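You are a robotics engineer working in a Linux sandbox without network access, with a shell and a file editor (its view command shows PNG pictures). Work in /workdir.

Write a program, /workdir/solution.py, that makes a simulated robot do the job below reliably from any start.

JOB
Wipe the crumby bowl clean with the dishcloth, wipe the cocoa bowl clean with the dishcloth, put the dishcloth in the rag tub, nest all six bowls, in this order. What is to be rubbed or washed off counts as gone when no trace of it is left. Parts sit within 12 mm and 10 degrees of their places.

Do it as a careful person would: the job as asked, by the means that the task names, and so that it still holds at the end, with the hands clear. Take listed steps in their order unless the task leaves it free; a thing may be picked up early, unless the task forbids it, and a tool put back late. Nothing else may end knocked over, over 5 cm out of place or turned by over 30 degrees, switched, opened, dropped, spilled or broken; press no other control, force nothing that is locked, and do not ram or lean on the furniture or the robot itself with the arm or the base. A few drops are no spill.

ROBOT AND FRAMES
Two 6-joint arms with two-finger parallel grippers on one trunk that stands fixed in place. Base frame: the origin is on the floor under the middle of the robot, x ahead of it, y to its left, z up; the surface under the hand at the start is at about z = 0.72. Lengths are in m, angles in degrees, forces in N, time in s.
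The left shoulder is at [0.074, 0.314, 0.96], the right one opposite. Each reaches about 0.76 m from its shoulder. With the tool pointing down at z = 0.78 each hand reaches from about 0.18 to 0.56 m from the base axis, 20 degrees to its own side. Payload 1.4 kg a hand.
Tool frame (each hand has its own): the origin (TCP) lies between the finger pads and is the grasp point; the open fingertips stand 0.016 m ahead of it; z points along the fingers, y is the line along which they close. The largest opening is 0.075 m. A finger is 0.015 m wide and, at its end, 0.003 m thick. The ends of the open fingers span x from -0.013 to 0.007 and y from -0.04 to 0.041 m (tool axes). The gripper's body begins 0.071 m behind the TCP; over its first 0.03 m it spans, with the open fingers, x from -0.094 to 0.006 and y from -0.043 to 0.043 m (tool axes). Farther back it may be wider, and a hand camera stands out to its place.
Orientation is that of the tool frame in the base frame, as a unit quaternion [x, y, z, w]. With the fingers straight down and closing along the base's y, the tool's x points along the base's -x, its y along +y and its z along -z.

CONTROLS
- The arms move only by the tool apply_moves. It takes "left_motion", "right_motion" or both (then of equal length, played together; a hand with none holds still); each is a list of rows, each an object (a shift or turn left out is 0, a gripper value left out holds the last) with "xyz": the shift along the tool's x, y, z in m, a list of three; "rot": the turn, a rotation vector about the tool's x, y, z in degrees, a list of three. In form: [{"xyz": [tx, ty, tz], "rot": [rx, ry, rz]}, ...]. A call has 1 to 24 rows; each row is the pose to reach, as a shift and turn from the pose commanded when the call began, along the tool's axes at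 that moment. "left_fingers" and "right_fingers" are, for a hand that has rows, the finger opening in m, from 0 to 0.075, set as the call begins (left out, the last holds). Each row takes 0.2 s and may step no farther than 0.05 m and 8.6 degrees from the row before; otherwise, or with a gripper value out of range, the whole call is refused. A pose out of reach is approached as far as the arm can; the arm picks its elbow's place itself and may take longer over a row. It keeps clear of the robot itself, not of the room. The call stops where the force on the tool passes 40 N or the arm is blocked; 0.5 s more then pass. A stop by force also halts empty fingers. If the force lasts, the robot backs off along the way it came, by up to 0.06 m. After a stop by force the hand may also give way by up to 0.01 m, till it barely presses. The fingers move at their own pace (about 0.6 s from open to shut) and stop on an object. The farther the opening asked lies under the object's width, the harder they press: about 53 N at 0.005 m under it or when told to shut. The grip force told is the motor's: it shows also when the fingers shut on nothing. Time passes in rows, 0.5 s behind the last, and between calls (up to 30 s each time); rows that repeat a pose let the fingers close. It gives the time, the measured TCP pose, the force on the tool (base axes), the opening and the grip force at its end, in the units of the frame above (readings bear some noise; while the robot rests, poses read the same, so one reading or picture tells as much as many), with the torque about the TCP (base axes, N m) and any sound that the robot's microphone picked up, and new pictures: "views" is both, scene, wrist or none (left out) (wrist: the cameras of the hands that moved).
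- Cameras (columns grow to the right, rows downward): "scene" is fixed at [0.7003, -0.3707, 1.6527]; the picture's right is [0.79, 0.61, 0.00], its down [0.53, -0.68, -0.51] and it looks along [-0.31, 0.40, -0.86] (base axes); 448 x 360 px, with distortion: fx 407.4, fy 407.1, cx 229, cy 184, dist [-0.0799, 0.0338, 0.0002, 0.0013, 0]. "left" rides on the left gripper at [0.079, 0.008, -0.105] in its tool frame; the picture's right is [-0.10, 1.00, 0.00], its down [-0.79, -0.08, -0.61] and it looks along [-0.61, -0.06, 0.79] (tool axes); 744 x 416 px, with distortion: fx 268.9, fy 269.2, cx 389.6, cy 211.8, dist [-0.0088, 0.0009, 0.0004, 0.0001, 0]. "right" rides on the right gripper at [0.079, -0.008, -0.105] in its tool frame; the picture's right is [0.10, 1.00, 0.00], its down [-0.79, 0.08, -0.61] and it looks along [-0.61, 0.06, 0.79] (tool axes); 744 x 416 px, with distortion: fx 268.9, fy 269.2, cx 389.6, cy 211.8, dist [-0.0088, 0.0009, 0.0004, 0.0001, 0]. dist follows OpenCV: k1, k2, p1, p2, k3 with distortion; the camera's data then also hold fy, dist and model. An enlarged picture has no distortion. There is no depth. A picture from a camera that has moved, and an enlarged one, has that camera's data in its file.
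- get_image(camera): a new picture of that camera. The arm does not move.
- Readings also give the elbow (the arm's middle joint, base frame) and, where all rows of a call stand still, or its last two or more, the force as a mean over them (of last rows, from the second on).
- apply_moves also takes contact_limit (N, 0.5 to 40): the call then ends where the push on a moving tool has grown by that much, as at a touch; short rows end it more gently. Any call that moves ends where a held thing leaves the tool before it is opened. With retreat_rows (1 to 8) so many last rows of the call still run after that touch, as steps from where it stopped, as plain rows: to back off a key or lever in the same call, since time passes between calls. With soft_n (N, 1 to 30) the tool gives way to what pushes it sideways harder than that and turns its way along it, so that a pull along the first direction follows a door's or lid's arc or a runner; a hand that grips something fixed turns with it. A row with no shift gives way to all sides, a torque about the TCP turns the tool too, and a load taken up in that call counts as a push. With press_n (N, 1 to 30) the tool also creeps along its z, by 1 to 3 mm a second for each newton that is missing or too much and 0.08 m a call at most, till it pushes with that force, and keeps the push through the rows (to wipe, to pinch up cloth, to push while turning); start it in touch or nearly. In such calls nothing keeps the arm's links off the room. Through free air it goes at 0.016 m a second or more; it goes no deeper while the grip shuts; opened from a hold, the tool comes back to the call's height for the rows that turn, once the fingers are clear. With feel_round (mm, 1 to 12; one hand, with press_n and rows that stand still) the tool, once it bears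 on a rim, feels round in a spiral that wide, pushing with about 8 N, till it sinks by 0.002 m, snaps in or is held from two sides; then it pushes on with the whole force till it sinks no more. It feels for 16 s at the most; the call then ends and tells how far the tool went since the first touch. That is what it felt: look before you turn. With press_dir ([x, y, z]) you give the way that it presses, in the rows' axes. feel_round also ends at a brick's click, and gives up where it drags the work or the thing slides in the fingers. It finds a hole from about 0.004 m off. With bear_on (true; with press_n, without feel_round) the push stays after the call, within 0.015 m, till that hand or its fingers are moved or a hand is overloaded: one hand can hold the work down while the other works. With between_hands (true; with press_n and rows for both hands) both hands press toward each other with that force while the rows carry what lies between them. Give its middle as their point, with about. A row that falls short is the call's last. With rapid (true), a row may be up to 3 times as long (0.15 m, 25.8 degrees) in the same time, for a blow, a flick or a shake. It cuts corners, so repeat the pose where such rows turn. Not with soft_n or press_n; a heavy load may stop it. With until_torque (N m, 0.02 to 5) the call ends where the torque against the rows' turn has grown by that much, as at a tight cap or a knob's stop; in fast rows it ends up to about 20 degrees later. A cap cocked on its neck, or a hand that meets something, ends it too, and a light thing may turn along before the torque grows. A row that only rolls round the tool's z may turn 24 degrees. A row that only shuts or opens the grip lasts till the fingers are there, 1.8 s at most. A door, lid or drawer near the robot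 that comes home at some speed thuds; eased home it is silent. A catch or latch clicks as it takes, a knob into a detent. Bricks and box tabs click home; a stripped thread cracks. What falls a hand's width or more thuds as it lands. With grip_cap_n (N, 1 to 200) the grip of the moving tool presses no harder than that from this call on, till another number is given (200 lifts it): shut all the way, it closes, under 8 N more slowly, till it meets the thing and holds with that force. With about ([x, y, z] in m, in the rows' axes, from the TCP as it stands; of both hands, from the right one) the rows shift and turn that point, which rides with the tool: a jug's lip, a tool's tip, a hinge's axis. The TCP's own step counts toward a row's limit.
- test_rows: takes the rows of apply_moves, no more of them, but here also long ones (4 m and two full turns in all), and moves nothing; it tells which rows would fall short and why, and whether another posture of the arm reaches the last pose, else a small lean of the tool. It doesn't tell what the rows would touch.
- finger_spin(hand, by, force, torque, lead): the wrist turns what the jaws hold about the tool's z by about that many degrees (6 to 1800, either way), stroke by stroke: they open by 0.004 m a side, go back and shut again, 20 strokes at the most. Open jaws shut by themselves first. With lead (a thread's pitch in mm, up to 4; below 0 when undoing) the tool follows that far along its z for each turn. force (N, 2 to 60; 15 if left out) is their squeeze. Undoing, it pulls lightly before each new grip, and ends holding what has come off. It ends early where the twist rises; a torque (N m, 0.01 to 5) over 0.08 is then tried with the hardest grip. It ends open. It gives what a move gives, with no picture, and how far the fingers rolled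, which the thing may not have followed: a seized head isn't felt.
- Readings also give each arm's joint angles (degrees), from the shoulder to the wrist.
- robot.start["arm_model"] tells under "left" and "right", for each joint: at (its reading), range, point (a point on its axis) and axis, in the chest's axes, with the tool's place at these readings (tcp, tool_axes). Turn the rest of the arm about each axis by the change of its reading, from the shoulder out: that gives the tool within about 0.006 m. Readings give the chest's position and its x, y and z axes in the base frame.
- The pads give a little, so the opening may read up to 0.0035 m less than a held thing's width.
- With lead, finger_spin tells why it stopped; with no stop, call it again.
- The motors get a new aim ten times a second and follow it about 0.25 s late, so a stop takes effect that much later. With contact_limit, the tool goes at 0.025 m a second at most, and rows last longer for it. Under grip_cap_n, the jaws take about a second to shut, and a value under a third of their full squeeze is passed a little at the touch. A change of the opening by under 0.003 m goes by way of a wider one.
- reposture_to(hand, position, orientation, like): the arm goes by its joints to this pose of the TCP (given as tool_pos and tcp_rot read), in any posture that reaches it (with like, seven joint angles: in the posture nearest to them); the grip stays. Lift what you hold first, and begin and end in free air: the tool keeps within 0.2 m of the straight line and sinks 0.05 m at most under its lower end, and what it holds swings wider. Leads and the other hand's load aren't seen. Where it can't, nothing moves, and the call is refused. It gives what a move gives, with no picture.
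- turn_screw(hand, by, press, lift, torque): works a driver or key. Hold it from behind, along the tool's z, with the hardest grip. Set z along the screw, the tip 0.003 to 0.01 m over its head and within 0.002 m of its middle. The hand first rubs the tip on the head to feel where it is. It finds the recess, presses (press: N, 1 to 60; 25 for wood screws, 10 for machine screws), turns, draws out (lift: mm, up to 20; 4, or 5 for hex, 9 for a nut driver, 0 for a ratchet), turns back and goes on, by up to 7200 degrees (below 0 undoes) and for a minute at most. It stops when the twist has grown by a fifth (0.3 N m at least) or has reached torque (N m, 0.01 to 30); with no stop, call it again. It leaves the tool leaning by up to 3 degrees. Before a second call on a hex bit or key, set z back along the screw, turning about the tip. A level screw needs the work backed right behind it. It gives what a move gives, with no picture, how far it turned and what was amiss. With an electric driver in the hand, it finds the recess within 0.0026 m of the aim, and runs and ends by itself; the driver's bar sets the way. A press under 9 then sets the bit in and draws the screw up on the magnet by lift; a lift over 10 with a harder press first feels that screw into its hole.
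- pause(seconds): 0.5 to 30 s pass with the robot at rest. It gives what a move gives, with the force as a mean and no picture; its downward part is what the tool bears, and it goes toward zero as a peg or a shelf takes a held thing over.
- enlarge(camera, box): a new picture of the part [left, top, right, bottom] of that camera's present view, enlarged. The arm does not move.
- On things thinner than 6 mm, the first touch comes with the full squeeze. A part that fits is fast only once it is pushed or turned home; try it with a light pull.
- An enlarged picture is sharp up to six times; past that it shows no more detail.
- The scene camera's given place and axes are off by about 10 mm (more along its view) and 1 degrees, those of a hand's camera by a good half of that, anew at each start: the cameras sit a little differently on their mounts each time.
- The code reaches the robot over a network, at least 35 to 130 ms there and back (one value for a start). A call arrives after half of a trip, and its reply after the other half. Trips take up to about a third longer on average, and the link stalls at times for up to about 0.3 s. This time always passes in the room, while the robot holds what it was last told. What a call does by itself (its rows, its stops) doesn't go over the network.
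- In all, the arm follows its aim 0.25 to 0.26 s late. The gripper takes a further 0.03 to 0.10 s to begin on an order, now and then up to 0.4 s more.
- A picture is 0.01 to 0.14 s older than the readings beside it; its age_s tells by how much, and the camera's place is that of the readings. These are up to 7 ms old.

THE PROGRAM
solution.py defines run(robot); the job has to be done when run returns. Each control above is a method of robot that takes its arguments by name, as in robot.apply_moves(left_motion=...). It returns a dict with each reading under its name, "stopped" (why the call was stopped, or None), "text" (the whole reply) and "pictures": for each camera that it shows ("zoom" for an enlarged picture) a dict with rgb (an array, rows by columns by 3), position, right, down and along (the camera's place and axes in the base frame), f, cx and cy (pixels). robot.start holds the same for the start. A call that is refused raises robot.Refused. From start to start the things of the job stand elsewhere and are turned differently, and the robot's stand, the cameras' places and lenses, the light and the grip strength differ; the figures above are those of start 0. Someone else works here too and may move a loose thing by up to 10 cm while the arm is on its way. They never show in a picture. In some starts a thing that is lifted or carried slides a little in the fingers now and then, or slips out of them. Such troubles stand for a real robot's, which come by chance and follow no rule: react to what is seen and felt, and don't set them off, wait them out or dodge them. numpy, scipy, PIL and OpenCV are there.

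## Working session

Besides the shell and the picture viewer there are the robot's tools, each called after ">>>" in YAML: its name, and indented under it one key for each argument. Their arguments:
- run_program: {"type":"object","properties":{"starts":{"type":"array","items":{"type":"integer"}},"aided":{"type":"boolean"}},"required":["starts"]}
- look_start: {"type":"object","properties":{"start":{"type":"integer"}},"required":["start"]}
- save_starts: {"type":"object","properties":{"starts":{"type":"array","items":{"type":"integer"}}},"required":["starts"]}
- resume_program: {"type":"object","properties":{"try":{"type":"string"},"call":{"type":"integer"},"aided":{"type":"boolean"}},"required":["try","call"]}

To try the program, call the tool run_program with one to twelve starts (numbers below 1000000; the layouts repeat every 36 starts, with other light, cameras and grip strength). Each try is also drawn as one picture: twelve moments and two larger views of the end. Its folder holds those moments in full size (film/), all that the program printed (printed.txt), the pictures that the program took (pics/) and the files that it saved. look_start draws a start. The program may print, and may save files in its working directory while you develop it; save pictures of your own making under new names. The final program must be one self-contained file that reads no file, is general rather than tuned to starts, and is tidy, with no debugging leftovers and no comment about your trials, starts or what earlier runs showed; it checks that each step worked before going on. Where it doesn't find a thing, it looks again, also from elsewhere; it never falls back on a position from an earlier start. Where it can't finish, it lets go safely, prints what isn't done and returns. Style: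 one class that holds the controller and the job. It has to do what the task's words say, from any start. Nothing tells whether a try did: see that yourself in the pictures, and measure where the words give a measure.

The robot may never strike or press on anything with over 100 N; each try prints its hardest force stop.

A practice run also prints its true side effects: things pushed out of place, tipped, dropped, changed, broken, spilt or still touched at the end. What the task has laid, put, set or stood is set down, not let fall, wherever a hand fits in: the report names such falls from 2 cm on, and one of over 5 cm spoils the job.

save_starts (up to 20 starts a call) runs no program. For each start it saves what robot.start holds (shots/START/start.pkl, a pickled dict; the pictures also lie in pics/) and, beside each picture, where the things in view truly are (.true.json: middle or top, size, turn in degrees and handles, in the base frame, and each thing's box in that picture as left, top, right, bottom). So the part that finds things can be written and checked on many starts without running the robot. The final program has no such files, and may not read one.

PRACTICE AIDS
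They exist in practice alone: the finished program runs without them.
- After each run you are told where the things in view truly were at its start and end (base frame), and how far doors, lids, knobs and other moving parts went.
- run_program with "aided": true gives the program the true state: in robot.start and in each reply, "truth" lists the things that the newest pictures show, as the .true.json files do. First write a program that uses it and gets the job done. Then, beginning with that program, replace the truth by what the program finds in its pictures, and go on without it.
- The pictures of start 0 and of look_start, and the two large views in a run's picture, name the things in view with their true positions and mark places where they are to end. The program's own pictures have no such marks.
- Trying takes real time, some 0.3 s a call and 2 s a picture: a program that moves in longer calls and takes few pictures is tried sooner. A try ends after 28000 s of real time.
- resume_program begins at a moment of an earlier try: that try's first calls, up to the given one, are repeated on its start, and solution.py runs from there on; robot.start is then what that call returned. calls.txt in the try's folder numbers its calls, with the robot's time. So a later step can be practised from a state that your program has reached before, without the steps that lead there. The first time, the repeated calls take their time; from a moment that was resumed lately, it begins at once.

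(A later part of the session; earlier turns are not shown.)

```bash
cd /workdir && sed -n 1,480p src/3_job.py
```

```text
# ---------------------------------------------------------------- controller and job

class BowlJob:
    """Drives the two arms, keeps a map of the things on the table and does the steps in order."""

    STEPS = ("wipe the crumby bowl", "wipe the cocoa bowl", "put the dishcloth in the rag tub", "nest the bowls")
    LOOKOUTS = (  # x, y to the hand's own side, z, yaw towards that side, lean
        (0.25, 0.27, 0.98, 0, -8), (0.44, 0.25, 0.98, 0, 8), (0.58, 0.24, 1.0, 85, 28), (0.32, 0.28, 0.98, 80, 2),
        (0.26, 0.08, 0.97, 0, 0), (0.42, 0.06, 0.96, 0, 14), (0.56, 0.12, 1.0, 70, 28), (0.30, 0.30, 0.93, 0, -12))

    def __init__(self, robot):
        self.robot = robot
        self.reading = robot.start
        self.lead = {hand: np.zeros(6) for hand in SHOULDER}  # joint commands less joint readings
        self.lag = {hand: JOINT_LAG.copy() for hand in SHOULDER}  # the lead that makes each joint slide
        self.error = {hand: np.zeros(3) for hand in SHOULDER}  # rise and tilt of the table as the hand reads it
        self.mount = {}  # each hand camera's place in its tool frame
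        self.holding = dict.fromkeys(SHOULDER)
        self.load = None  # the bowl last gripped and how it sits in the fingers
        self.place = {}
        self.table = None  # lower and upper corner of the stretch that the things were found on
        self.side_limits = [-0.40, 0.40]
        self.nest = {CRUMBY: np.zeros(3)}  # nested bowls, each with its rim's offset from the outermost
        self.failed_grips = []
        self.wiper = None
        self.done = dict.fromkeys(self.STEPS, False)

    def run(self):
        try:
            self.survey(VESSELS + (CLOTH,))
            self.wiper = min(SHOULDER, key=lambda hand: sum(apart(SHOULDER[hand], self.known(name))
                                                            for name in (CLOTH, TUB, CRUMBY, COCOA)))
            for name in (CRUMBY, COCOA):
                self.bring_within_reach(name)
            actions = lambda: self.wipe(CRUMBY), lambda: self.wipe(COCOA), self.stow_cloth, self.nest_bowls
            for step, action in zip(self.STEPS, actions):
                self.done[step] = action()
        except (RuntimeError, self.robot.Refused) as trouble:
            print(f"Stopped: {trouble}.")
        self.clear_hands()
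        left = [step for step, done in self.done.items() if not done]
        print("Not done, or not seen to be done: " + "; ".join(left) + "." if left else "All steps are done.")

    def clear_hands(self):
        """Sets down whatever is still held and parks both arms."""
        for hand in sorted(SHOULDER, key=lambda hand: self.holding[hand] is None):
            try:
                if self.holding[hand]:
                    self.put_aside(hand)
                self.park(hand)
            except (RuntimeError, self.robot.Refused) as trouble:
                print(f"The {hand} hand is not parked: {trouble}.")

    # ------------------------------------------------------------ moving

    def pose(self, hand):
        return (np.array(self.reading[f"{hand}_tool_pos"]),
                Rotation.from_quat(self.reading[f"{hand}_tcp_rot"]).as_matrix())

    def opening(self, hand):
        return self.reading[f"{hand}_gripper_width"]

    def send(self, hand, origin, poses, **options):
        """One call with these poses as rows from origin; true if it ran to its end."""
        rows = [{"xyz": (origin[1].T @ (position - origin[0])).tolist(),
                 "rot": np.degrees(turn_vector(origin[1].T @ rotation)).tolist()} for position, rotation in poses]
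        self.reading = self.robot.apply_moves(**{f"{hand}_motion": rows}, **options)
        name = self.holding[hand]
        if name:
            self.place[name] = level(self.pose(hand)[0] if name == CLOTH else self.held_centre(hand))
            self.holding[hand] = name if self.opening(hand) > 0.0006 else None
        return not self.reading["stopped"] and not any("out of reach" in key for key in self.reading)

    def move(self, hand, path, fingers=None, touching=False):
        """Follows a path, leading each joint by its friction; true if it got to the end.

        If the path may end in a touch, what the command then lies beyond the hand is kept in mind.
        A bowl is moved in short calls, and no farther once it slides in the fingers.
        """
        angles, lag = posture(hand, self.pose(hand)).angles, self.lag[hand]
        command = pose_of(hand, angles + self.lead[hand])
        rows, senses = [command], []
        for pose in path:
            previous, angles = angles, posture(hand, pose).angles
            sense = np.clip((angles - previous) / 0.002, -1, 1)
            aim = np.clip(angles + lag * sense, JOINT_LOW + 0.02, JOINT_HIGH - 0.02)
            added = line(rows[-1], pose_of(hand, aim), 0.049, 0.147)
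            rows += added
            senses += [sense] * len(added)
        rows = rows[1:]
        options = {} if fingers is None else {f"{hand}_fingers": fingers}
        loaded, width = self.holding[hand] in BOWLS, self.opening(hand)
        size = int(np.ceil(len(rows) / np.ceil(len(rows) / (8 if loaded else 20))))
        for first in range(0, len(rows), size):
            part, sense = rows[first:first + size], senses[first:first + size][-1]
            before = posture(hand, self.pose(hand)).angles
            if not self.send(hand, command, part, **options):
                self.lead[hand] = np.zeros(6)
                return False
            angles, command = posture(hand, self.pose(hand)).angles, part[-1]
            lead = posture(hand, command).angles - angles
            if not touching:
                sliding = (np.abs(sense) == 1) & (np.abs(angles - before) > 0.006)
                reversing = sliding & (self.lead[hand] * sense < -0.9 * lag) & (not loaded)
                lag += 0.15 * reversing * np.clip(lead * sense - lag, -JOINT_LAG, JOINT_LAG)
                lead = np.where(sliding, lag * sense, np.clip(lead, -lag, lag))
            self.lead[hand] = lead
            if loaded and self.opening(hand) < width - 0.0006:
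                return False
        return True

    def go(self, hand, pose, step=0.04, **options):
        return self.move(hand, line(self.pose(hand), pose, step), **options)

    def settle(self, hand, pose, within=0.003):
        """Makes up for what friction left of a move."""
        for _ in range(2):
            if np.linalg.norm(self.pose(hand)[0] - pose[0]) > within:
                self.go(hand, pose, 0.02)

    def grip(self, hand, opening):
        pose = self.pose(hand)
        self.send(hand, pose, [pose] * 2, **{f"{hand}_fingers": opening})

    def press(self, hand, force, path, **options):
        """Follows a level path while pushing straight down."""
        origin = self.pose(hand)
        arrived = self.send(hand, origin, path, press_n=force, press_dir=(-origin[1][2]).tolist(), **options)
        pose = self.pose(hand)
        self.lead[hand] = posture(hand, shifted(pose, -0.011 * UP)).angles - posture(hand, pose).angles
        return arrived

    def clearance(self, hand, pose, opening, ignore=(), inside=None):
        """Least gap between the hand and what is known round it; inside names a vessel it may enter."""
        points, radii = hand_balls(hand, pose, opening)
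        x, y, z = points.T
        gaps = [z - TABLE + 0.01, y - self.side_limits[0], self.side_limits[1] - y,
                np.maximum(x - PLATFORM_FRONT, np.maximum(z - PLATFORM_TOP, PLATFORM_BOTTOM - z))]
        for name, place in self.place.items():
            if name in ignore or name == CLOTH or name in self.holding.values():
                continue
            out, above = np.hypot(x - place[0], y - place[1]) - RADIUS[name], z - TABLE - HEIGHT[name]
            if name == inside:
                flare = FLARE.get(name, 0.15)
                gaps.append(np.where(above > 0, np.hypot(out, above),
                                     np.abs(out * np.cos(flare) - above * np.sin(flare))) - BEAD)
            else:
                gaps.append(np.maximum(out, above))
        others, sizes = hand_balls(OTHER[hand], self.parked(OTHER[hand]), 0.03)
        gaps.append((np.linalg.norm(points[:, None] - others[-12:], axis=2) - sizes[-12:]).min(1) - 0.03)
        return float((np.min(gaps, axis=0) - radii).min())

    def strain(self, hand, poses, opening, **around):
        """How awkward the worst of these poses is: about 1 is tight, 10 and more cannot be done."""
        free = min(freedom(hand, pose) for pose in poses)
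        if free < 1.5:
            return 11.5 - free
        gap = min(self.clearance(hand, pose, opening, **around) for pose in poses)
        if gap < 0.002:
            return 10.0 + (0.002 - gap) * 200
        return 2 * max(0.0, 1 - free / 18) ** 2 + 2 * max(0.0, 1 - gap / 0.03) ** 2

    def travel(self, hand, goal, fingers=None):
        """Takes the hand, empty or with the cloth, to a pose by a way that is clear."""
        if not np.allclose(self.pose(OTHER[hand])[0], self.parked(OTHER[hand])[0], atol=0.03):
            self.park(OTHER[hand])
        for _ in range(3):
            if self.move(hand, self.route(hand, goal, fingers), fingers):
                return
            if "held thing" not in str(self.reading["stopped"]):
                self.go(hand, backed(self.pose(hand), 0.02))
        raise RuntimeError(f"the {hand} hand cannot get where it has to go")

    def route(self, hand, goal, fingers):
        start = self.pose(hand)
        opening = max(self.opening(hand), fingers or 0.0)
        lowest = 0.87 if self.holding[hand] == CLOTH else 0.845
        middle = SHOULDER[hand] + [0.29, -0.2 * SHOULDER[hand][1], -0.02], pointing_down(0, 0.1)
        routes = []
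        for rank, (height, via) in enumerate([(lowest, []), (0.89, []), (0.93, []), (lowest, [middle]),
                                              (0.92, [middle])]):
            ends = [shifted(pose, UP * max(0.0, height - pose[0][2])) for pose in (start, goal)]
            stations = [start] + [ends[0]] * int(height - start[0][2] > 0.008) + via
            stations += [ends[1]] * int(height - goal[0][2] > 0.008) + [goal]
            path = [pose for a, b in zip(stations, stations[1:]) for pose in sweep(hand, a, b)]
            cost = self.strain(hand, path[1:-1] or path, opening) + 0.15 * rank
            routes.append((cost, rank, path))
            if cost < 2.2:
                break
        return min(routes)[2]

    @staticmethod
    def parked(hand):
        return SHOULDER[hand] + [0.16, 0.0, 0.02], pointing_down()

    def park(self, hand):
        goal = self.parked(hand)
        for _ in range(3):
            if np.allclose(self.pose(hand)[0], goal[0], atol=0.02) or self.move(hand, self.route(hand, goal, None)):
                return
        raise RuntimeError(f"the {hand} hand cannot get out of the way")

    # ------------------------------------------------------------ looking

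    def snapshot(self, hand):
        return self.robot.get_image(camera=hand)["pictures"][hand], self.pose(hand), self.opening(hand)

    def calibrate(self, hand, shots):
        """Finds the camera's true place on the hand from where the open fingertips show."""
        picture, pose, opening = shots[-1]
        view = make_view(picture)
        tips = np.array([[0.005, side * (opening / 2 + 0.0015), FINGERTIP] for side in (-1, 1)])
        greys = np.array([shot[0]["rgb"].mean(axis=2) for shot in shots], np.float32)
        stated, mounts = pose[1].T @ (view.eye - pose[0]), []
        for grey in (greys.mean(axis=0), greys.max(axis=0), *greys):
            pixels = [find_tip(grey, near) for near in project(view, pose[0] + tips @ pose[1].T)]
            if all(pixel is not None for pixel in pixels):
                planes = [np.eye(3) - np.outer(ray, ray) for ray in rays(view, pixels) @ pose[1]]
                mount = np.linalg.solve(sum(planes), sum(plane @ tip for plane, tip in zip(planes, tips)))
                if np.linalg.norm(planes[0] @ (tips[0] - mount)) < 0.0015 and np.abs(mount - stated).max() < 0.025:
                    mounts.append(mount)
        self.mount[hand] = np.median(mounts, axis=0) if mounts else stated

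    def view_of(self, hand, shot):
        picture, pose, opening = shot
        view = make_view(picture)
        view.eye, view.pivot, view.error = pose[0] + pose[1] @ self.mount[hand], pose[0], self.error[hand]
        hide_gripper(view, pose, opening)
        if self.holding[hand] == CLOTH:
            view.clear[cv2.dilate(cloth_mask(view), np.ones((7, 7))) > 0] = 0
        return view

    def look(self, hand):
        return self.view_of(hand, self.snapshot(hand))

    def survey(self, wanted):
        """Looks over the table from one lookout after another till the wanted things are well seen."""
        sightings = []
        for first in range(0, len(self.LOOKOUTS), 2):
            for hand in sorted(SHOULDER, key=lambda hand: abs(self.pose(hand)[0][1])):
                if self.holding[hand] in BOWLS or self.holding[OTHER[hand]] in BOWLS:
                    continue
                shots, side = [], np.sign(SHOULDER[hand][1])
                for x, y, z, yaw, lean in self.LOOKOUTS[first:first + 2]:
                    self.travel(hand, (np.array([x, side * y, z]), pointing_down(*np.radians([side * yaw, lean]))))
                    shots.append(self.snapshot(hand))
                if hand not in self.mount:
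                    self.calibrate(hand, [(self.robot.start["pictures"][hand],)] + shots)
                for shot in shots:
                    sightings += self.things_in(self.view_of(hand, shot))
            found = self.tally(sightings)
            if all(name in found and found[name][0] > 0.5 for name in wanted):
                break
        for name, (_, place) in found.items():
            self.note(name, place)
        if self.table is None and self.place:
            feet = [place + way * 0.5 * RADIUS[name] for name, place in self.place.items() for way in ring(4)]
            self.table = np.min(feet, axis=0), np.max(feet, axis=0)
        return all(name in found for name in wanted)

    def things_in(self, view):
        """Sightings as (worth, name, place); what is seen from straight above is worth most."""
        things = []
        for name, fit in find_vessels(view, [name for name in VESSELS if not self.nested(name)]).items():
            self.learn_error(view, name, fit)
            things.append((fit.score * min(1.0, 0.3 + fit.seen), name, fit.centre))
        cloth = None if CLOTH in self.holding.values() else find_cloth(view)
        if cloth:
            things.append((min(1.0, cloth.area / 0.006) * (0.3 + 0.6 * cloth.whole), CLOTH, cloth.centre))
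        return [(worth - 0.2 * apart(place, view.eye) / (view.eye[2] - TABLE), name, place)
                for worth, name, place in things]

    @staticmethod
    def tally(sightings):
        """Each thing's best place with the worth of all sightings there; two vessels never share a place."""
        ranked = [(sum(worth for worth, other, there in sightings if other == name and apart(place, there) < 0.06),
                   own, name, place) for own, name, place in sightings]
        found = {}
        for total, _, name, place in sorted(ranked, key=lambda entry: -entry[0] - entry[1]):
            if name not in found and all(apart(place, there) > 0.6 * (RADIUS[name] + RADIUS[other])
                                         for other, (_, there) in found.items() if CLOTH not in (name, other)):
                found[name] = total, place
        return found

    @staticmethod
    def learn_error(view, name, fit):
        """A bowl's rim is level and of known height, so a good fit tells how far the hand's readings are off."""
        if name != TUB and fit.score > 0.6 and fit.seen > 0.5:
            view.error += 0.4 * (np.r_[fit.centre[2] - rim_height(name), fit.tilt] - view.error)

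    def note(self, name, place):
        self.place[name] = level(place)
        self.side_limits = [min(self.side_limits[0], place[1] - RADIUS[name] - 0.06),
                            max(self.side_limits[1], min(place[1] + RADIUS[name] + 0.04, self.side_limits[1] + 0.3))]

    def known(self, name):
        if name not in self.place:
            self.search(name)
        return self.place[name]

    def search(self, name):
        if not self.survey([name]):
            raise RuntimeError(f"the {name} is not to be found")

    def nested(self, name):
        return name != CRUMBY and name in self.nest

    def sight(self, view, name, spans=(0.03, 0.13), seen=0.35):
        """The named vessel, standing level at or near its known place, or None."""
        best, least = None, 0.47
        for span in spans:
            for fit in find_rims(view, lone_rim(name), self.place[name] + UP * rim_height(name), span):
                moved = apart(fit.centre, self.place[name])
                worth = fit.score + 0.1 * (moved < 0.012)
                on_another = any(apart(fit.centre, self.place[other]) < 0.75 * max(RADIUS[other], RADIUS[name])
                                 for other in VESSELS if other != name and other in self.place
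                                 and not self.nested(other))
                if (worth > least and fit.seen > seen and not on_another
                        and (moved < 0.04 or mismatch(view, name, fit) < 0.3)):
                    best, least = fit, worth
            if least > 0.65:
                break
        if best:
            self.note(name, best.centre)
            self.learn_error(view, name, best)
        return best

    def sight_neighbours(self, view, name):
        for other in VESSELS:
            if other != name and other in self.place and apart(self.place[other], self.place[name]) < 0.32:
                self.nested(other) or self.sight(view, other, spans=(0.03,), seen=0.6)

    def nest_rims(self):
        return np.array([[*offset, RADIUS[name]] for name, offset in self.nest.items()])

    def sight_nest(self, view):
        """All rims of the nest as one thing, at or near its known place, or None."""
        for span in (0.03, 0.13):
            fit = find_rims(view, self.nest_rims(), self.place[CRUMBY] + UP * rim_height(CRUMBY), span)[0]
            if fit.score > 0.45 and fit.seen > 0.25:
                for name in self.nest:
                    self.note(name, fit.centre)
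                self.learn_error(view, CRUMBY, fit)
                return fit
        return None

    def outlook(self, hand, point, radius, distance=0.28, aside=0.0, afresh=False):
        """The handiest pose, with its cost, from which the hand's camera sees a circle from above.

        The circle shows over the fingers or, with aside, next to them. Afresh, the hand turns to a new side.
        """
        now, options = self.pose(hand), []
        outward = unit(level(point - SHOULDER[hand]))
        for yaw in np.radians(np.arange(-120, 121, 20)):
            for lean in np.radians((-24, -12, 0, 12, 24, 36)):
                rotation = pointing_down(np.arctan2(outward[1], outward[0]) + yaw, lean, outward)
                sight_line = rotation @ unit(np.array([-(radius + 0.03) / distance, aside, 1.0]))
                pose = point - distance * sight_line - rotation @ self.mount[hand], rotation
                turning = np.linalg.norm(turn_vector(now[1].T @ rotation))
                cost = (self.strain(hand, [pose], self.opening(hand)) + 6 * (1 + sight_line[2]) + 0.4 * turning
                        + 4 * afresh * max(0.0, 1 - turning) + 100 * max(0, 0.85 - pose[0][2]))
                options.append((cost, len(options), pose))
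        return min(options)[::2]

    def look_at(self, hand, name, margin=0.0, fingers=None, **manner):
        """A view from above of a thing's known place, past the cloth if the hand holds it."""
        point = self.place[name] + UP * rim_height(name)
        outlooks = [self.outlook(hand, point, RADIUS[name] + margin, aside=aside, **manner)
                    for aside in ((-0.7, 0.7) if self.holding[hand] else (0.0,))]
        self.travel(hand, min(outlooks, key=lambda outlook: outlook[0])[1], fingers)
        return self.look(hand)

    def relocate(self, hand, name):
        """Looks again, from above and then from everywhere, for a vessel that is not where it was."""
        if not self.sight(self.look_at(hand, name, 0.03, distance=0.32), name):
            self.search(name)

    def nearest_hand(self, name):
        return min(SHOULDER, key=lambda hand: apart(self.place[name], SHOULDER[hand]))

    # ------------------------------------------------------------ the cloth

    def hover_over(self, hand, name, plan):
        """Goes to the pose that plan gives for the vessel's place till that place is sure; false without a pose."""
        confirmed = False
        for _ in range(5):
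            expected, pose = self.known(name), plan()
            if pose is None:
                return False
            self.travel(hand, pose)
            seen = self.sight(self.look(hand), name) or confirmed
            if not seen:
                self.relocate(hand, name)
            confirmed = apart(self.place[name], expected) < 0.03
            if seen and confirmed:
                return True
        raise RuntimeError(f"the {name} cannot be seen from above")

    def pinch_spot(self, cloth):
        """The spot deepest in the cloth where it lies on the table or on a floor, and the vessel it is in."""
        options = []
        for step in np.ndindex(21, 21):
            spot = cloth.centre + 0.007 * level(np.array(step) - 10)
            depth = cv2.pointPolygonTest(cloth.edge, tuple((1000 * spot[:2]).tolist()), True) / 1000
            cost, within = apart(spot, cloth.centre) - 3 * min(depth, 0.025), None
            for name in set(VESSELS) & set(self.place):
                gap = apart(spot, self.place[name]) - RADIUS[name]
                within = name if gap < 0 else within
                cost += 2 * max(0.0, min(0.035 - gap, gap + RADIUS[name] * (1 - FLOOR_SHARE) + 0.02))
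            options.append((cost, len(options), spot, within))
        return min(options)[2:]

    def pinch_rotation(self, hand, place, yaw, within):
        """The cost and rotation of the best way to stand on the cloth, closing along one of its sides."""
        outward, options = unit(level(place - SHOULDER[hand])), []
        for quarter in range(4):
            for skew in np.radians((0, -15, 15, -30, 30)):
                for lean in np.radians((0, 8, 16, 24, 34)):
                    rotation = pointing_down(yaw + skew + quarter * np.pi / 2, lean, outward)
                    poses = [(place + UP * (TABLE + lift), rotation) for lift in (0.02, 0.09, 0.14)]
                    cost = (self.strain(hand, poses, 0.06 if within is None else 0.04, inside=within)
                            + 2 * abs(skew) + lean * (3 + 6 * abs(rotation[:, 1] @ outward))
                            + 0.2 * abs(posture(hand, poses[0]).angles[5]))
                    options.append((cost, len(options), rotation))
        return min(options)[::2]

    def sight_cloth(self, view):
        self.sight_neighbours(view, CLOTH)
        cloth = find_cloth(view)
        if cloth:
            cloth.moved = apart(cloth.centre, self.place[CLOTH])
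            self.note(CLOTH, cloth.centre)
        return cloth

    def pick_cloth(self, hand):
        """Pinches the cloth up by its middle, if it can be through all its layers."""
        pinches = 0
        for _ in range(10):
            self.known(CLOTH)
            cloth = self.sight_cloth(self.look_at(hand, CLOTH, fingers=0.06))
            if cloth is None:
                self.search(CLOTH)
            if cloth is None or (cloth.moved > 0.04 and cloth.whole < 0.97):
                continue
            spot, within = self.pinch_spot(cloth)
            cost, rotation = self.pinch_rotation(hand, spot, cloth.yaw, within)
            if cost > 15:
                raise RuntimeError("the dishcloth is out of reach")
            self.travel(hand, (spot + UP * (TABLE + 0.12), rotation), 0.06 if within is None else 0.04)
            cloth = self.sight_cloth(self.look(hand))
            if cloth is None or cloth.moved > 0.03:
                continue
            if cloth.whole > 0.9:
                spot = (spot + self.pinch_spot(cloth)[0]) / 2
            rotation = turn([*self.error[hand][1:], 0.0]).T @ rotation
            self.go(hand, (spot + UP * (TABLE + self.error[hand][0] + 0.032), rotation), 0.02)
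            self.press(hand, 7 + min(pinches, 3) * 2, [self.pose(hand)] * 12)
            self.press(hand, 5 + min(pinches, 3) * 2, [self.pose(hand)] * 2, **{f"{hand}_fingers": 0.0})
            pinches += 1
            if self.opening(hand) > (0.003 if pinches < 3 else 0.001):
                self.holding[hand] = CLOTH
            else:
                self.grip(hand, 0.03)
            self.go(hand, (spot + UP * (TABLE + 0.15), rotation))
            if self.holding[hand]:
                return
        raise RuntimeError("the dishcloth cannot be picked up")

    def wipe_pose(self, hand, name, stance, offset, lift):
        """Fingertips at offset from the bowl's middle; a leaning hand swings more than it shifts."""
        yaw, lean = stance
        outward = unit(level(self.place[name] - SHOULDER[hand]))
        rotation = pointing_down(yaw, lean + min(9.0 * lean, 3.0) * (offset @ outward), outward)
        return self.place[name] + offset + UP * (TABLE + 0.005 + lift) - FINGERTIP * rotation[:, 2], rotation

    def wipe_stance(self, hand, name):
        """Yaw and lean with which the hand gets all over the bowl's floor, or None."""
        outward = unit(level(self.place[name] - SHOULDER[hand]))
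        offsets = [turn(UP * angle) @ outward * self.stroke_radius(name) for angle in np.arange(4) * np.pi / 2]
        now, options = self.pose(hand)[1], []
```

```bash
cd /workdir && sed -n 481,1100p src/3_job.py
```

```text
        for yaw in np.arctan2(outward[1], outward[0]) + np.radians(np.arange(-105, 106, 15)):
            for lean in np.radians((0, 7, 14, 20)):
                poses = [self.wipe_pose(hand, name, (yaw, lean), offset, 0.0) for offset in offsets]
                poses.append(self.wipe_pose(hand, name, (yaw, lean), np.zeros(3), 0.11))
                cost = self.strain(hand, poses, 0.005, inside=name)
                if cost < 10:
                    cost += 4 * lean + 0.3 * np.linalg.norm(turn_vector(now.T @ poses[-1][1]))
                    options.append((cost, (yaw, lean)))
        return min(options)[1] if options else None

    @staticmethod
    def stroke_radius(name):
        return RADIUS[name] * FLOOR_SHARE - 0.021

    def wipe(self, name):
        """Rubs the bowl's floor in circles till a close look shows no trace; true if it then shows none."""
        hand, stances, traces, rounds = self.wiper, [], [], 0

        def hover():
            stances.append(self.wipe_stance(hand, name))
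            return stances[-1] and self.wipe_pose(hand, name, stances[-1], np.zeros(3), 0.11)

        for _ in range(10):
            if not self.holding[hand]:
                self.pick_cloth(hand)
            if not self.hover_over(hand, name, hover):
                self.put_aside(hand)
                self.bring_within_reach(name)
            elif self.holding[hand] and self.rub(hand, name, stances[-1], traces):
                traces, all_seen = self.traces_in(name, rounds)
                rounds += 1
                if (all_seen and not len(traces)) or rounds == 4:
                    return all_seen and not len(traces)
        raise RuntimeError(f"the {name} cannot be wiped")

    def rub(self, hand, name, stance, traces):
        """One round of wiping from the hover, drawn towards the traces; false if it was not done."""
        middle, expected = np.zeros(3), self.place[name]
        self.go(hand, self.wipe_pose(hand, name, stance, middle, 0.065))
        done = self.sight(self.look(hand), name) and apart(self.place[name], expected) < 0.02 and self.holding[hand]
        if done:
            self.go(hand, self.wipe_pose(hand, name, stance, middle, 0.008 + self.error[hand][0]), 0.02)
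            done = self.press(hand, 5, [self.pose(hand)] * 4)
        bias = np.clip(0.25 * np.mean(traces, axis=0), -0.008, 0.008) if len(traces) else middle
        for sense in (1, -1):
            if done and self.holding[hand]:
                lift = self.pose(hand)[0][2] - self.wipe_pose(hand, name, stance, middle, 0.0)[0][2]
                offsets = [min(1.0, row / 4, (24 - row) / 5)
                           * (bias + self.stroke_radius(name) * heading(sense * row * 0.7)) for row in range(1, 25)]
                done = self.press(hand, 5, [self.wipe_pose(hand, name, stance, offset, lift) for offset in offsets])
        hover = self.wipe_pose(hand, name, stance, middle, 0.11)
        self.go(hand, hover)
        self.settle(hand, hover, 0.012)
        return bool(done and self.holding[hand])

    def traces_in(self, name, rounds):
        """Where close looks find specks on the bowl's floor, and whether they saw all of it."""
        looks = [(self.wiper, -0.8), (self.wiper, 0.8), (OTHER[self.wiper], 0.0)]
        reach, unseen = RADIUS[name] * (FLOOR_SHARE + 0.15), True
        while looks:
            plans = [self.outlook(hand, self.place[name] + UP * TABLE, 0.7 * RADIUS[name], 0.28 + 0.01 * rounds, aside)
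                     for hand, aside in looks]
            index = int(np.argmin([cost + (1 - rounds) * (aside == 0) for (cost, _), (_, aside) in zip(plans, looks)]))
            (cost, pose), hand = plans[index], looks.pop(index)[0]
            if cost >= 10:
                continue
            self.travel(hand, pose)
            view = self.look(hand)
            fit = self.sight(view, name)
            if fit is None:
                continue
            pixels = project(view, tilted(fit.centre - UP * HEIGHT[name] + reach * ring(16), fit.tilt, view.pivot))
            size = view.rgb.shape[1::-1]
            box = np.r_[pixels.min(0).clip(0, size), pixels.max(0).clip(0, size)].astype(int)
            if min(box[2:] - box[:2]) < 30:
                continue
            picture = self.robot.enlarge(camera=hand, box=box.tolist())["pictures"]["zoom"]
            traces, hidden = find_traces(self.view_of(hand, (picture, self.pose(hand), self.opening(hand))), name, fit)
            unseen = unseen & hidden
            if len(traces) or unseen.mean() < 0.02:
                return traces, True
        return [], False

    def tub_poses(self, hand):
        """Poses over and in the tub, the latter as deep as the hand fits."""
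        place, now = self.place[TUB], self.pose(hand)[1]
        outward, options = unit(level(place - SHOULDER[hand])), []
        for yaw in np.arctan2(outward[1], outward[0]) + np.radians(np.arange(-105, 106, 15)):
            for lean in np.radians((0, 10, 18, 26, 32, 38, 44)):
                rotation = pointing_down(yaw, lean, outward)
                for lift in (0.02, 0.032, 0.044, 0.056):
                    low = place + UP * (TABLE + lift) - FINGERTIP * rotation[:, 2], rotation
                    high = shifted(low, UP * (0.135 - lift) - outward * 0.015 * lean)
                    cost = self.strain(hand, [low, high], 0.028, inside=TUB)
                    sight_line = unit(place + UP * rim_height(TUB) - high[0] - rotation @ self.mount[hand])
                    cost += (2 * lean + 50 * lift + 0.3 * np.linalg.norm(turn_vector(now.T @ rotation))
                             + 6 * max(0.0, sight_line[2] + 0.7))
                    options.append((cost, len(options), high, low))
        cost, _, high, low = min(options)
        if cost > 17:
            raise RuntimeError("the rag tub is out of reach")
        return high, low

    def hoist_pose(self, hand, rotation):
        """A pose high over the tub, from which even the unfolded cloth hangs clear of the rim."""
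        outward, options = unit(level(self.place[TUB] - SHOULDER[hand])), []
        for lift in (0.3, 0.26, 0.22, 0.18, 0.14):
            for extra in np.radians((0, 10, 20, 30, 40)):
                leaning = turn(np.cross(outward, UP) * extra) @ rotation
                pose = self.place[TUB] + UP * (TABLE + lift) - FINGERTIP * leaning[:, 2], leaning
                options.append((self.strain(hand, [pose], 0.005) + 2 * extra - 25 * lift, len(options), pose))
        return min(options)[2]

    def stow_cloth(self):
        """Lowers the cloth onto the tub's floor; true once all of it is seen to be inside."""
        hand = self.wiper
        for _ in range(5):
            if not self.holding[hand]:
                if apart(self.place[CLOTH], self.place[TUB]) < RADIUS[TUB] and self.cloth_in_tub(hand):
                    return True
                self.pick_cloth(hand)
            self.hover_over(hand, TUB, lambda: self.tub_poses(hand)[0])
            expected, (high, low) = self.place[TUB], self.tub_poses(hand)
            if self.holding[hand]:
                top = self.hoist_pose(hand, high[1])
                self.move(hand, line(self.pose(hand), top) + [top] * 2 + line(top, high, 0.025))
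                self.sight(self.look(hand), TUB)
            if self.holding[hand] and apart(self.place[TUB], expected) < 0.02:
                self.go(hand, shifted(low, self.place[TUB] - expected + UP * self.error[hand][0]), 0.02)
                self.let_go(hand, 0.028)
                self.go(hand, high, 0.03)
                if self.cloth_in_tub(hand):
                    return True
        if self.holding[hand]:
            raise RuntimeError("the dishcloth cannot be put in the rag tub")
        return False

    def let_go(self, hand, opening):
        self.grip(hand, opening)
        self.holding[hand] = None

    def cloth_in_tub(self, hand):
        """True if the cloth shows inside the tub's rim and nowhere round it."""
        for afresh in (False, True):
            view = self.look_at(hand, TUB, 0.02, 0.075, distance=0.25, afresh=afresh)
            fit = self.sight(view, TUB)
            if fit:
                mouth = np.zeros_like(view.clear)
                cv2.fillConvexPoly(mouth, project(view, fit.rim).astype(np.int32), 1)
                around = cv2.dilate(mouth, np.ones((61, 61))) - cv2.dilate(mouth, np.ones((7, 7)))
                red = cloth_mask(view)
                if (red * mouth).sum() > 0.04 * mouth.sum() and (red * around).sum() < 0.01 * mouth.sum():
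                    return True
        return False

    # ------------------------------------------------------------ the bowls

    def on_table(self, name, spot):
        low, high = self.table
        margin = 0.4 * RADIUS[name] * np.array([1.0, 1.0, 0.0])
        return spot[0] > PLATFORM_FRONT + 0.06 and (low + margin <= spot).all() and (spot <= high - margin).all()

    def free_spots(self, name, gap=0.018, movable=()):
        """Spots among the things where this one could stand, each with the movable things in its way."""
        low, high = self.table
        spots = []
        for x in np.arange(low[0], high[0], 0.01):
            for y in np.arange(low[1], high[1], 0.01):
                spot = np.array([x, y, 0.0])
                blockers = [other for other, place in self.place.items()
                            if other != name and apart(spot, place) < RADIUS[name] + RADIUS[other] + gap]
                if all(other in movable for other in blockers) and self.on_table(name, spot):
                    spots.append((spot, blockers))
        return spots

    def elbow_room(self, name, spot):
        return min(apart(spot, place) - RADIUS[name] - RADIUS[other]
                   for other, place in self.place.items() if other != name)

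    def bring_within_reach(self, name):
        """If the wiping hand cannot get at the bowl, moves it closer, and first what stands in the way."""
        for _ in range(8):
            if apart(self.known(name), SHOULDER[self.wiper]) > 0.56:
                self.look_round(name)
            if apart(self.place[name], SHOULDER[self.wiper]) < 0.605 and self.wipe_stance(self.wiper, name):
                return
            move = self.next_move(name, 0.018) or self.next_move(name, 0.008)
            if move is None:
                break
            self.transfer(*move)
        raise RuntimeError(f"the {name} cannot be brought within reach of the cloth")

    def next_move(self, name, gap):
        """The bowl to move, and where to, for the named one to get near the wiping hand; None if there is no room."""
        here, movable = self.place[name], [other for other in BOWLS[2:] if other in self.place]
        spots = [(spot, blockers) for spot, blockers in self.free_spots(name, gap, movable)
                 if 0.28 < apart(spot, SHOULDER[self.wiper]) < 0.585 and spot[0] > 0.27 and apart(spot, here) > 0.02]
        rooms = {other: [aside for aside, _ in self.free_spots(other, gap)
                         if min(apart(aside, shoulder) for shoulder in SHOULDER.values()) < 0.6] for other in movable}
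        for spot, blockers in sorted(spots, key=lambda option: apart(option[0], here) + 0.15 * len(option[1])):
            if not blockers:
                return name, spot
            left = [[aside for aside in rooms[other] if apart(aside, spot) > RADIUS[name] + RADIUS[other] + 2 * gap]
                    for other in blockers]
            if all(left):
                other = blockers[0]
                return other, min(left[0], key=lambda aside: apart(aside, self.place[other])
                                  - 6 * min(0.035, self.elbow_room(other, aside)))
        return None

    def look_round(self, name):
        """Takes the places of a bowl and its neighbours from one picture."""
        for _ in range(3):
            view = self.look_at(self.nearest_hand(name), name, 0.03, distance=0.33)
            if self.sight(view, name):
                return self.sight_neighbours(view, name)
            self.search(name)

    def plan_grip(self, name, centre, goal):
        """The hand, azimuth, side and lean for a grip on the rim that also suits the goal."""
        azimuths, options = np.radians(np.arange(0, 360, 15)), []
        at_goal = self.nest if apart(goal, self.place[CRUMBY]) < 0.03 else ()
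        for hand in SHOULDER:
            if max(apart(SHOULDER[hand], centre), apart(SHOULDER[hand], goal)) > 0.82:
                continue
            for side in (1, -1):
                ends = []
                for azimuth in azimuths:
                    pose = rim_grip(name, goal + UP * rim_height(name), azimuth, side, FLARE[name])
                    ends.append((self.strain(hand, [pose, shifted(pose, 0.095 * UP)], 0.014, ignore=(name, *at_goal)),
                                 posture(hand, pose).angles[5]))
                for extra in np.radians((0, 7, 14, 20)):
                    for azimuth in azimuths:
                        pose = rim_grip(name, centre, azimuth, side, FLARE[name] + extra)
                        cost = self.strain(hand, [pose, shifted(pose, 0.085 * UP), self.grip_hover(pose)],
                                           self.grip_opening(name), ignore=(name,)) + 9 * extra
                        roll = posture(hand, pose).angles[5]
                        cost += min(end + 0.25 * abs(roll - end_roll) for end, end_roll in ends)
                        dislike = sum(1.5 for failed in self.failed_grips
                                      if failed[:2] == (name, hand) and np.cos(failed[2] - azimuth) > 0.8)
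                        if cost < 12:
                            options.append((cost + dislike + 0.5 * apart(SHOULDER[hand], centre),
                                            hand, azimuth, side, FLARE[name] + extra))
        if not options:
            raise RuntimeError(f"the {name} is out of reach")
        return min(options)[1:]

    @staticmethod
    def grip_opening(name):
        return 0.032 if name == TINY else 0.038

    @staticmethod
    def grip_hover(pose):
        return shifted(backed(pose, 0.055), 0.05 * UP)

    def pick_bowl(self, name, goal):
        """Takes the bowl by its rim and lifts it clear; gives the hand, or None if it has to be tried again."""
        centre = self.known(name) + UP * rim_height(name)
        hand, azimuth, side, lean = self.plan_grip(name, centre, goal)
        grip = rim_grip(name, centre, azimuth, side, lean)
        self.travel(hand, self.grip_hover(grip), self.grip_opening(name))
        for stage, leeway in ((0.04, 0.04), (0.0, 0.014)):
            fit = self.sight(self.look(hand), name)
            if fit is None or apart(fit.centre, centre) > leeway:
                self.go(hand, self.grip_hover(grip))
                if fit is None:
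                    self.failed_grips.append((name, hand, azimuth))
                    self.relocate(hand, name)
                return None
            centre = fit.centre
            position, rotation = rim_grip(name, centre, azimuth, side, lean)
            grip = position, turn([*fit.tilt, 0.0]).T @ rotation
            self.go(hand, backed(grip, stage), 0.025 if stage else 0.012)
        self.settle(hand, grip)
        self.grip(hand, 0.0)
        grasp = np.array([PAD_MIDDLE, 0.0, FINGERTIP + 2 * BEAD - BITE[name], -side * FLARE[name], 0.0])
        self.holding[hand] = name
        self.load = SimpleNamespace(name=name, grasp=grasp, width=self.opening(hand), droop=0.0)
        away = sum(unit(level(centre - place)) * np.clip(RADIUS[name] + RADIUS[other] + 0.01 - apart(centre, place),
                                                         0.0, 0.015)
                   for other, place in self.place.items() if other not in (name, CLOTH) and not self.nested(other))
        clear = shifted(self.pose(hand), away + 0.004 * UP)
        self.move(hand, line(self.pose(hand), clear, 0.01) + line(clear, shifted(clear, 0.021 * UP), 0.01))
        if self.holding[hand]:
            self.sight_held(hand, self.look(hand))
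        if self.secure(hand):
            return hand
        self.failed_grips.append((name, hand, azimuth))
        self.put_aside(hand)
        return None

    @property
    def in_hand(self):
        """Rim centre and upward axis of the held bowl in the tool frame."""
        centre, axes = held_bowl(self.load.name, self.load.grasp)
        return centre, axes[:, 2]

    def held_centre(self, hand):
        position, rotation = self.pose(hand)
        return position + rotation @ self.in_hand[0]

    def sight_held(self, hand, view):
        """Measures how the bowl sits in the fingers, and hides it in the view.

        A narrower opening tells that it has slid, and is then looked for farther off.
        """
        load, (position, rotation) = self.load, self.pose(hand)
        slid = self.opening(hand) < load.width - 0.0005
        fit = find_held(view, (position, rotation), load.name, np.r_[PAD_MIDDLE, 0.0, load.grasp[2:]], 1 + 2 * slid)
        if fit.score > 0.45 and abs(abs(fit.state[3]) - FLARE[load.name]) < 0.3 and fit.state[2] < 0.009:
            load.grasp, load.width = fit.state, self.opening(hand)
        centre, axes = held_bowl(load.name, load.grasp)
        body = [ring(24) * RADIUS[load.name] * share - UP * HEIGHT[load.name] * depth
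                for share, depth in ((1.0, 0.0), (0.82, 0.55), (FLOOR_SHARE + 0.04, 1.0))]
        hide(view, position + (centre + np.vstack(body) @ axes.T) @ rotation.T, margin=3)

    def secure(self, hand):
        """True if the bowl is still firmly held; one that may have swung down is reckoned to hang by its rim."""
        load = self.load
        if self.holding[hand] and self.opening(hand) < load.width - 0.0005:
            self.sight_held(hand, self.look(hand))
        if self.opening(hand) < max(0.0032, load.width - 0.0012):
            load.droop, load.grasp[2] = 1.8 * RADIUS[load.name] - HEIGHT[load.name], 0.008
        return bool(self.holding[hand]) and not load.droop

    def holding_pose(self, rotation, centre):
        """The pose nearest this rotation that holds the bowl level with its rim's centre here."""
        rotation = turn(righting(rotation @ self.in_hand[1])) @ rotation
        return centre - rotation @ self.in_hand[0], rotation

    def carrying_height(self, hand, start, end):
        """The rim's height at which the held bowl safely clears what stands along this way."""
        name, way = self.load.name, [start + (end - start) * t for t in np.linspace(0, 1, 12)]
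        beneath = [HEIGHT[other] for other, place in self.place.items() if other != name
                   and min(apart(point, place) for point in way) < RADIUS[name] + RADIUS[other] + 0.012]
        return rim_height(name) + self.error[hand][0] + max(beneath, default=0.0) + self.load.droop + 0.028

    def carry(self, hand, goal, among):
        """Carries the held bowl, no higher than needed, to above the goal; false if it did not get there."""
        name, here = self.load.name, self.held_centre(hand)
        height = UP * self.carrying_height(hand, here, goal)
        lifted = level(here) + height
        lifted[0] = max(lifted[0], min(PLATFORM_FRONT + RADIUS[name] + 0.02, lifted[0] + 0.025))
        start = shifted(self.pose(hand), lifted - here)
        upright, options = righting(start[1] @ self.in_hand[1]), []
        for yaw in np.radians(np.arange(-195, 196, 15)):
            count = int(max(apart(here, goal) / 0.03, abs(yaw) / 0.11, np.linalg.norm(upright) / 0.06)) + 2
            shares = np.arange(1, count + 1) / count
            rotations = [turn(UP * yaw * t) @ turn(upright * t) @ start[1] for t in shares]
            path = [(lifted + (goal + height - lifted) * t - rotation @ self.in_hand[0], rotation)
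                    for t, rotation in zip(shares, rotations)]
            seat = self.holding_pose(rotations[-1], goal + UP * rim_height(name))
            cost = (1.5 * self.strain(hand, [seat, path[-1], backed(seat, 0.05)], 0.014, ignore=among)
                    + 0.5 * self.strain(hand, path[::2], 0.006, ignore=among) + 0.2 * abs(yaw))
            options.append((cost, yaw, path))
        return self.move(hand, line(self.pose(hand), start, 0.02) + min(options)[2])

    def transfer(self, name, spot=None):
        """Moves a bowl to a spot on the table or, without one, into the nest; true if it was set down there."""
        hand = self.pick_bowl(name, self.place[CRUMBY] if spot is None else spot)
        if hand is None:
            return False
        for _ in range(6):
            arrived = self.carry(hand, *((self.place[CRUMBY], self.nest) if spot is None else (spot, ())))
            if arrived and self.secure(hand):
                if spot is not None:
                    self.stand(hand, spot)
                if spot is not None or self.seat(hand):
                    return True
            if not self.secure(hand):
                break
        self.put_aside(hand)
        return False

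    def find_nest_beside(self, hand):
        """With a bowl held over the nest, steps aside till it no longer hides the nest; a fit or None."""
        name, start, here = self.load.name, self.pose(hand), self.held_centre(hand)
        inward, tries = unit(level(here - start[0])), []
        for shift in (0.0, 0.025, 0.05, 0.075, 0.1):
            for rise in (0.0, 0.04, 0.08):
                lift = max(rise, self.carrying_height(hand, here, here + inward * shift) - here[2])
                pose = shifted(start, inward * shift + UP * lift)
                hidden = max(0.0, RADIUS[name] - shift - rise * np.tan(FLARE[name]))
                tries.append((self.strain(hand, [pose], 0.006) + 40 * hidden + 12 * rise + 4 * shift, len(tries), pose))
        poses = [min(tries)[2]] + [shifted(start, 0.05 * UP + 0.1 * turn(UP * angle) @ inward)
                                   for angle in (np.pi / 2, np.pi, -np.pi / 2)]
        for pose in poses:
            if self.strain(hand, [pose], 0.006) < 10:
                high = shifted(self.pose(hand), UP * min(0.02, max(0.0, pose[0][2] - self.pose(hand)[0][2])))
                self.move(hand, line(self.pose(hand), high) + line(high, pose, 0.03))
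                if not self.secure(hand):
                    break
                view = self.look(hand)
                self.sight_held(hand, view)
                fit = self.sight_nest(view)
                if fit:
                    return fit
        return None

    def seat_pose(self, hand, nest):
        """The pose that sets the held bowl in the innermost one, tipped and shifted to leave the finger room."""
        name, inner = self.load.name, level(list(self.nest.values())[-1])
        error = turn([*nest.tilt, 0.0])
        _, rotation = self.holding_pose(error @ self.pose(hand)[1], nest.centre)
        inward, tip = unit(level(rotation @ self.in_hand[0])), 0.05
        rotation = turn(np.cross(UP, inward) * tip) @ rotation
        centre = (nest.centre + inner - unit(inner) * min(0.002, np.linalg.norm(inner)) + self.nest_depth(name)
                  + 0.004 * inward + UP * tip * FLOOR_SHARE * RADIUS[name])
        return centre - rotation @ self.in_hand[0], error.T @ rotation

    @staticmethod
    def nest_depth(name):
        return UP * (HEIGHT[name] - HEIGHT[CRUMBY] + BOWLS.index(name) * SHEET)

    def seat(self, hand):
        """Lowers the held bowl into the nest, steering by the rims; false if the nest is not below it."""
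        expected = self.place[CRUMBY]
        first = nest = self.find_nest_beside(hand)
        if nest is None or apart(nest.centre, expected) > 0.025:
            return False
        hover = HEIGHT[self.load.name] + 0.02
        for gap in (hover, 0.028, 0.012):
            seat = self.seat_pose(hand, nest)
            now, above = self.pose(hand), shifted(seat, UP * gap)
            over = shifted(above, UP * max(0.0, now[0][2] - above[0][2]) * (gap == hover))
            arrived = self.move(hand, line(now, over, 0.03 if gap == hover else 0.012) + line(over, above, 0.02))
            if not self.secure(hand):
                return False
            view = self.look(hand)
            self.sight_held(hand, view)
            guess = np.r_[nest.centre, nest.tilt]
            fit = fit_rims(view, self.nest_rims(), guess, guess, np.array([0.004, 0.004, 0.002, 0.008, 0.008]),
                           view.pivot, 0.005)
            if not arrived or (fit.seen > 0.15 and fit.score < 0.5 * min(0.5, fit.seen / 0.6)):
                self.go(hand, shifted(seat, UP * hover), 0.02)
                return False
            if fit.seen > 0.2 and apart(fit.centre, first.centre) < 0.009:
                nest = fit
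        self.set_down(hand, self.seat_pose(hand, nest))
        return True

    def stand(self, hand, spot):
        """Sets the held bowl on the table; one that hangs by its rim is laid back as it comes down."""
        seat = self.holding_pose(self.pose(hand)[1], spot + UP * (rim_height(self.load.name) + self.error[hand][0]))
        if self.load.droop:
            self.go(hand, shifted(seat, UP * self.load.droop + 0.4 * level(spot - seat[0])), 0.02)
        self.set_down(hand, seat)

    def set_down(self, hand, seat):
        """Lowers the held bowl till it bears, opens just enough and draws out along its wall."""
        self.go(hand, shifted(seat, 0.005 * UP), 0.012)
        self.settle(hand, shifted(seat, 0.005 * UP), 0.012)
        for _ in range(6):
            before = self.pose(hand)[0][2]
            self.go(hand, (np.r_[seat[0][:2], before - 0.004], seat[1]), 0.003, touching=True)
            if not self.holding[hand] or (before - self.pose(hand)[0][2] < 0.002 and before < seat[0][2] + 0.008):
                break
        rest = self.pose(hand)[0]
        self.let_go(hand, self.opening(hand) + 0.009)
        self.lead[hand] = np.clip(self.lead[hand], -self.lag[hand], self.lag[hand])
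        clear = backed((rest, self.pose(hand)[1]), BITE[self.load.name] + 0.008)
        for _ in range(3):
            if self.move(hand, line(self.pose(hand), clear, 0.007) + line(clear, shifted(clear, 0.04 * UP), 0.02)):
                break

    def put_aside(self, hand):
        """Sets what the hand holds on the nearest free spot of the table, and lifts the hand clear."""
        name = self.holding[hand]
        if name is None:
            self.go(hand, shifted(self.pose(hand), 0.05 * UP))
            return
        here = self.place[name]
        spots = [spot for spot, _ in self.free_spots(name) or self.free_spots(name, 0.0)
                 if 0.26 < apart(spot, SHOULDER[hand]) < 0.6]
        spot = min(spots, key=lambda spot: apart(spot, here) - 3 * min(0.04, self.elbow_room(name, spot)), default=here)
        if name != CLOTH and self.elbow_room(name, here) > 0 and self.on_table(TINY, here):
            spot = here
        if name == CLOTH:
            rotation = self.pinch_rotation(hand, spot, 0.0, None)[1]
            self.travel(hand, (spot + UP * (TABLE + 0.15), rotation))
            self.go(hand, (spot + UP * (TABLE + 0.028), rotation), 0.03)
            self.let_go(hand, 0.05)
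            self.go(hand, (spot + UP * (TABLE + 0.13), rotation))
            return
        for _ in range(3):
            if not self.holding[hand] or apart(spot, self.place[name]) < 0.005 or self.carry(hand, spot, ()):
                break
        self.stand(hand, spot) if self.holding[hand] else self.put_aside(hand)

    def sits_in_nest(self, name):
        """Looks into the nest from above; takes the bowl in if its rim lies level inside the innermost."""
        hand = min(SHOULDER, key=lambda hand: apart(self.pose(hand)[0], self.place[CRUMBY]))
        for attempt in range(3):
            view = self.look_at(hand, CRUMBY, -0.01, 0.075, distance=0.26 + 0.02 * attempt, afresh=attempt > 0)
            nest = self.sight_nest(view)
            if nest is None:
                self.search(CRUMBY)
                continue
            inner = np.zeros(3)
            for other in [*self.nest, name][1:]:
                near = nest.centre + level(inner) + self.nest_depth(other)
                fit = find_rims(view, lone_rim(other), near, 0.009, (0.002, 0.008), np.r_[0.0, nest.tilt], count=2)[0]
                if fit.score > 0.42 and apart(fit.centre, near) < 0.0125:
                    self.nest[other] = level(fit.centre - nest.centre) + self.nest_depth(other)
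                inner = self.nest.get(other)
            if name in self.nest:
                self.place[name] = self.place[CRUMBY]
                return True
        self.search(name)
        return False

    def nest_bowls(self):
        """Puts each bowl into the next larger one."""
        for name in BOWLS[1:]:
            for _ in range(8):
                seated = self.transfer(name)
                if (seated or apart(self.place[name], self.place[CRUMBY]) < RADIUS[CRUMBY]) and self.sits_in_nest(name):
                    break
            else:
                raise RuntimeError(f"the {name} does not sit in the nest")
        return True


def run(robot):
    BowlJob(robot).run()
```

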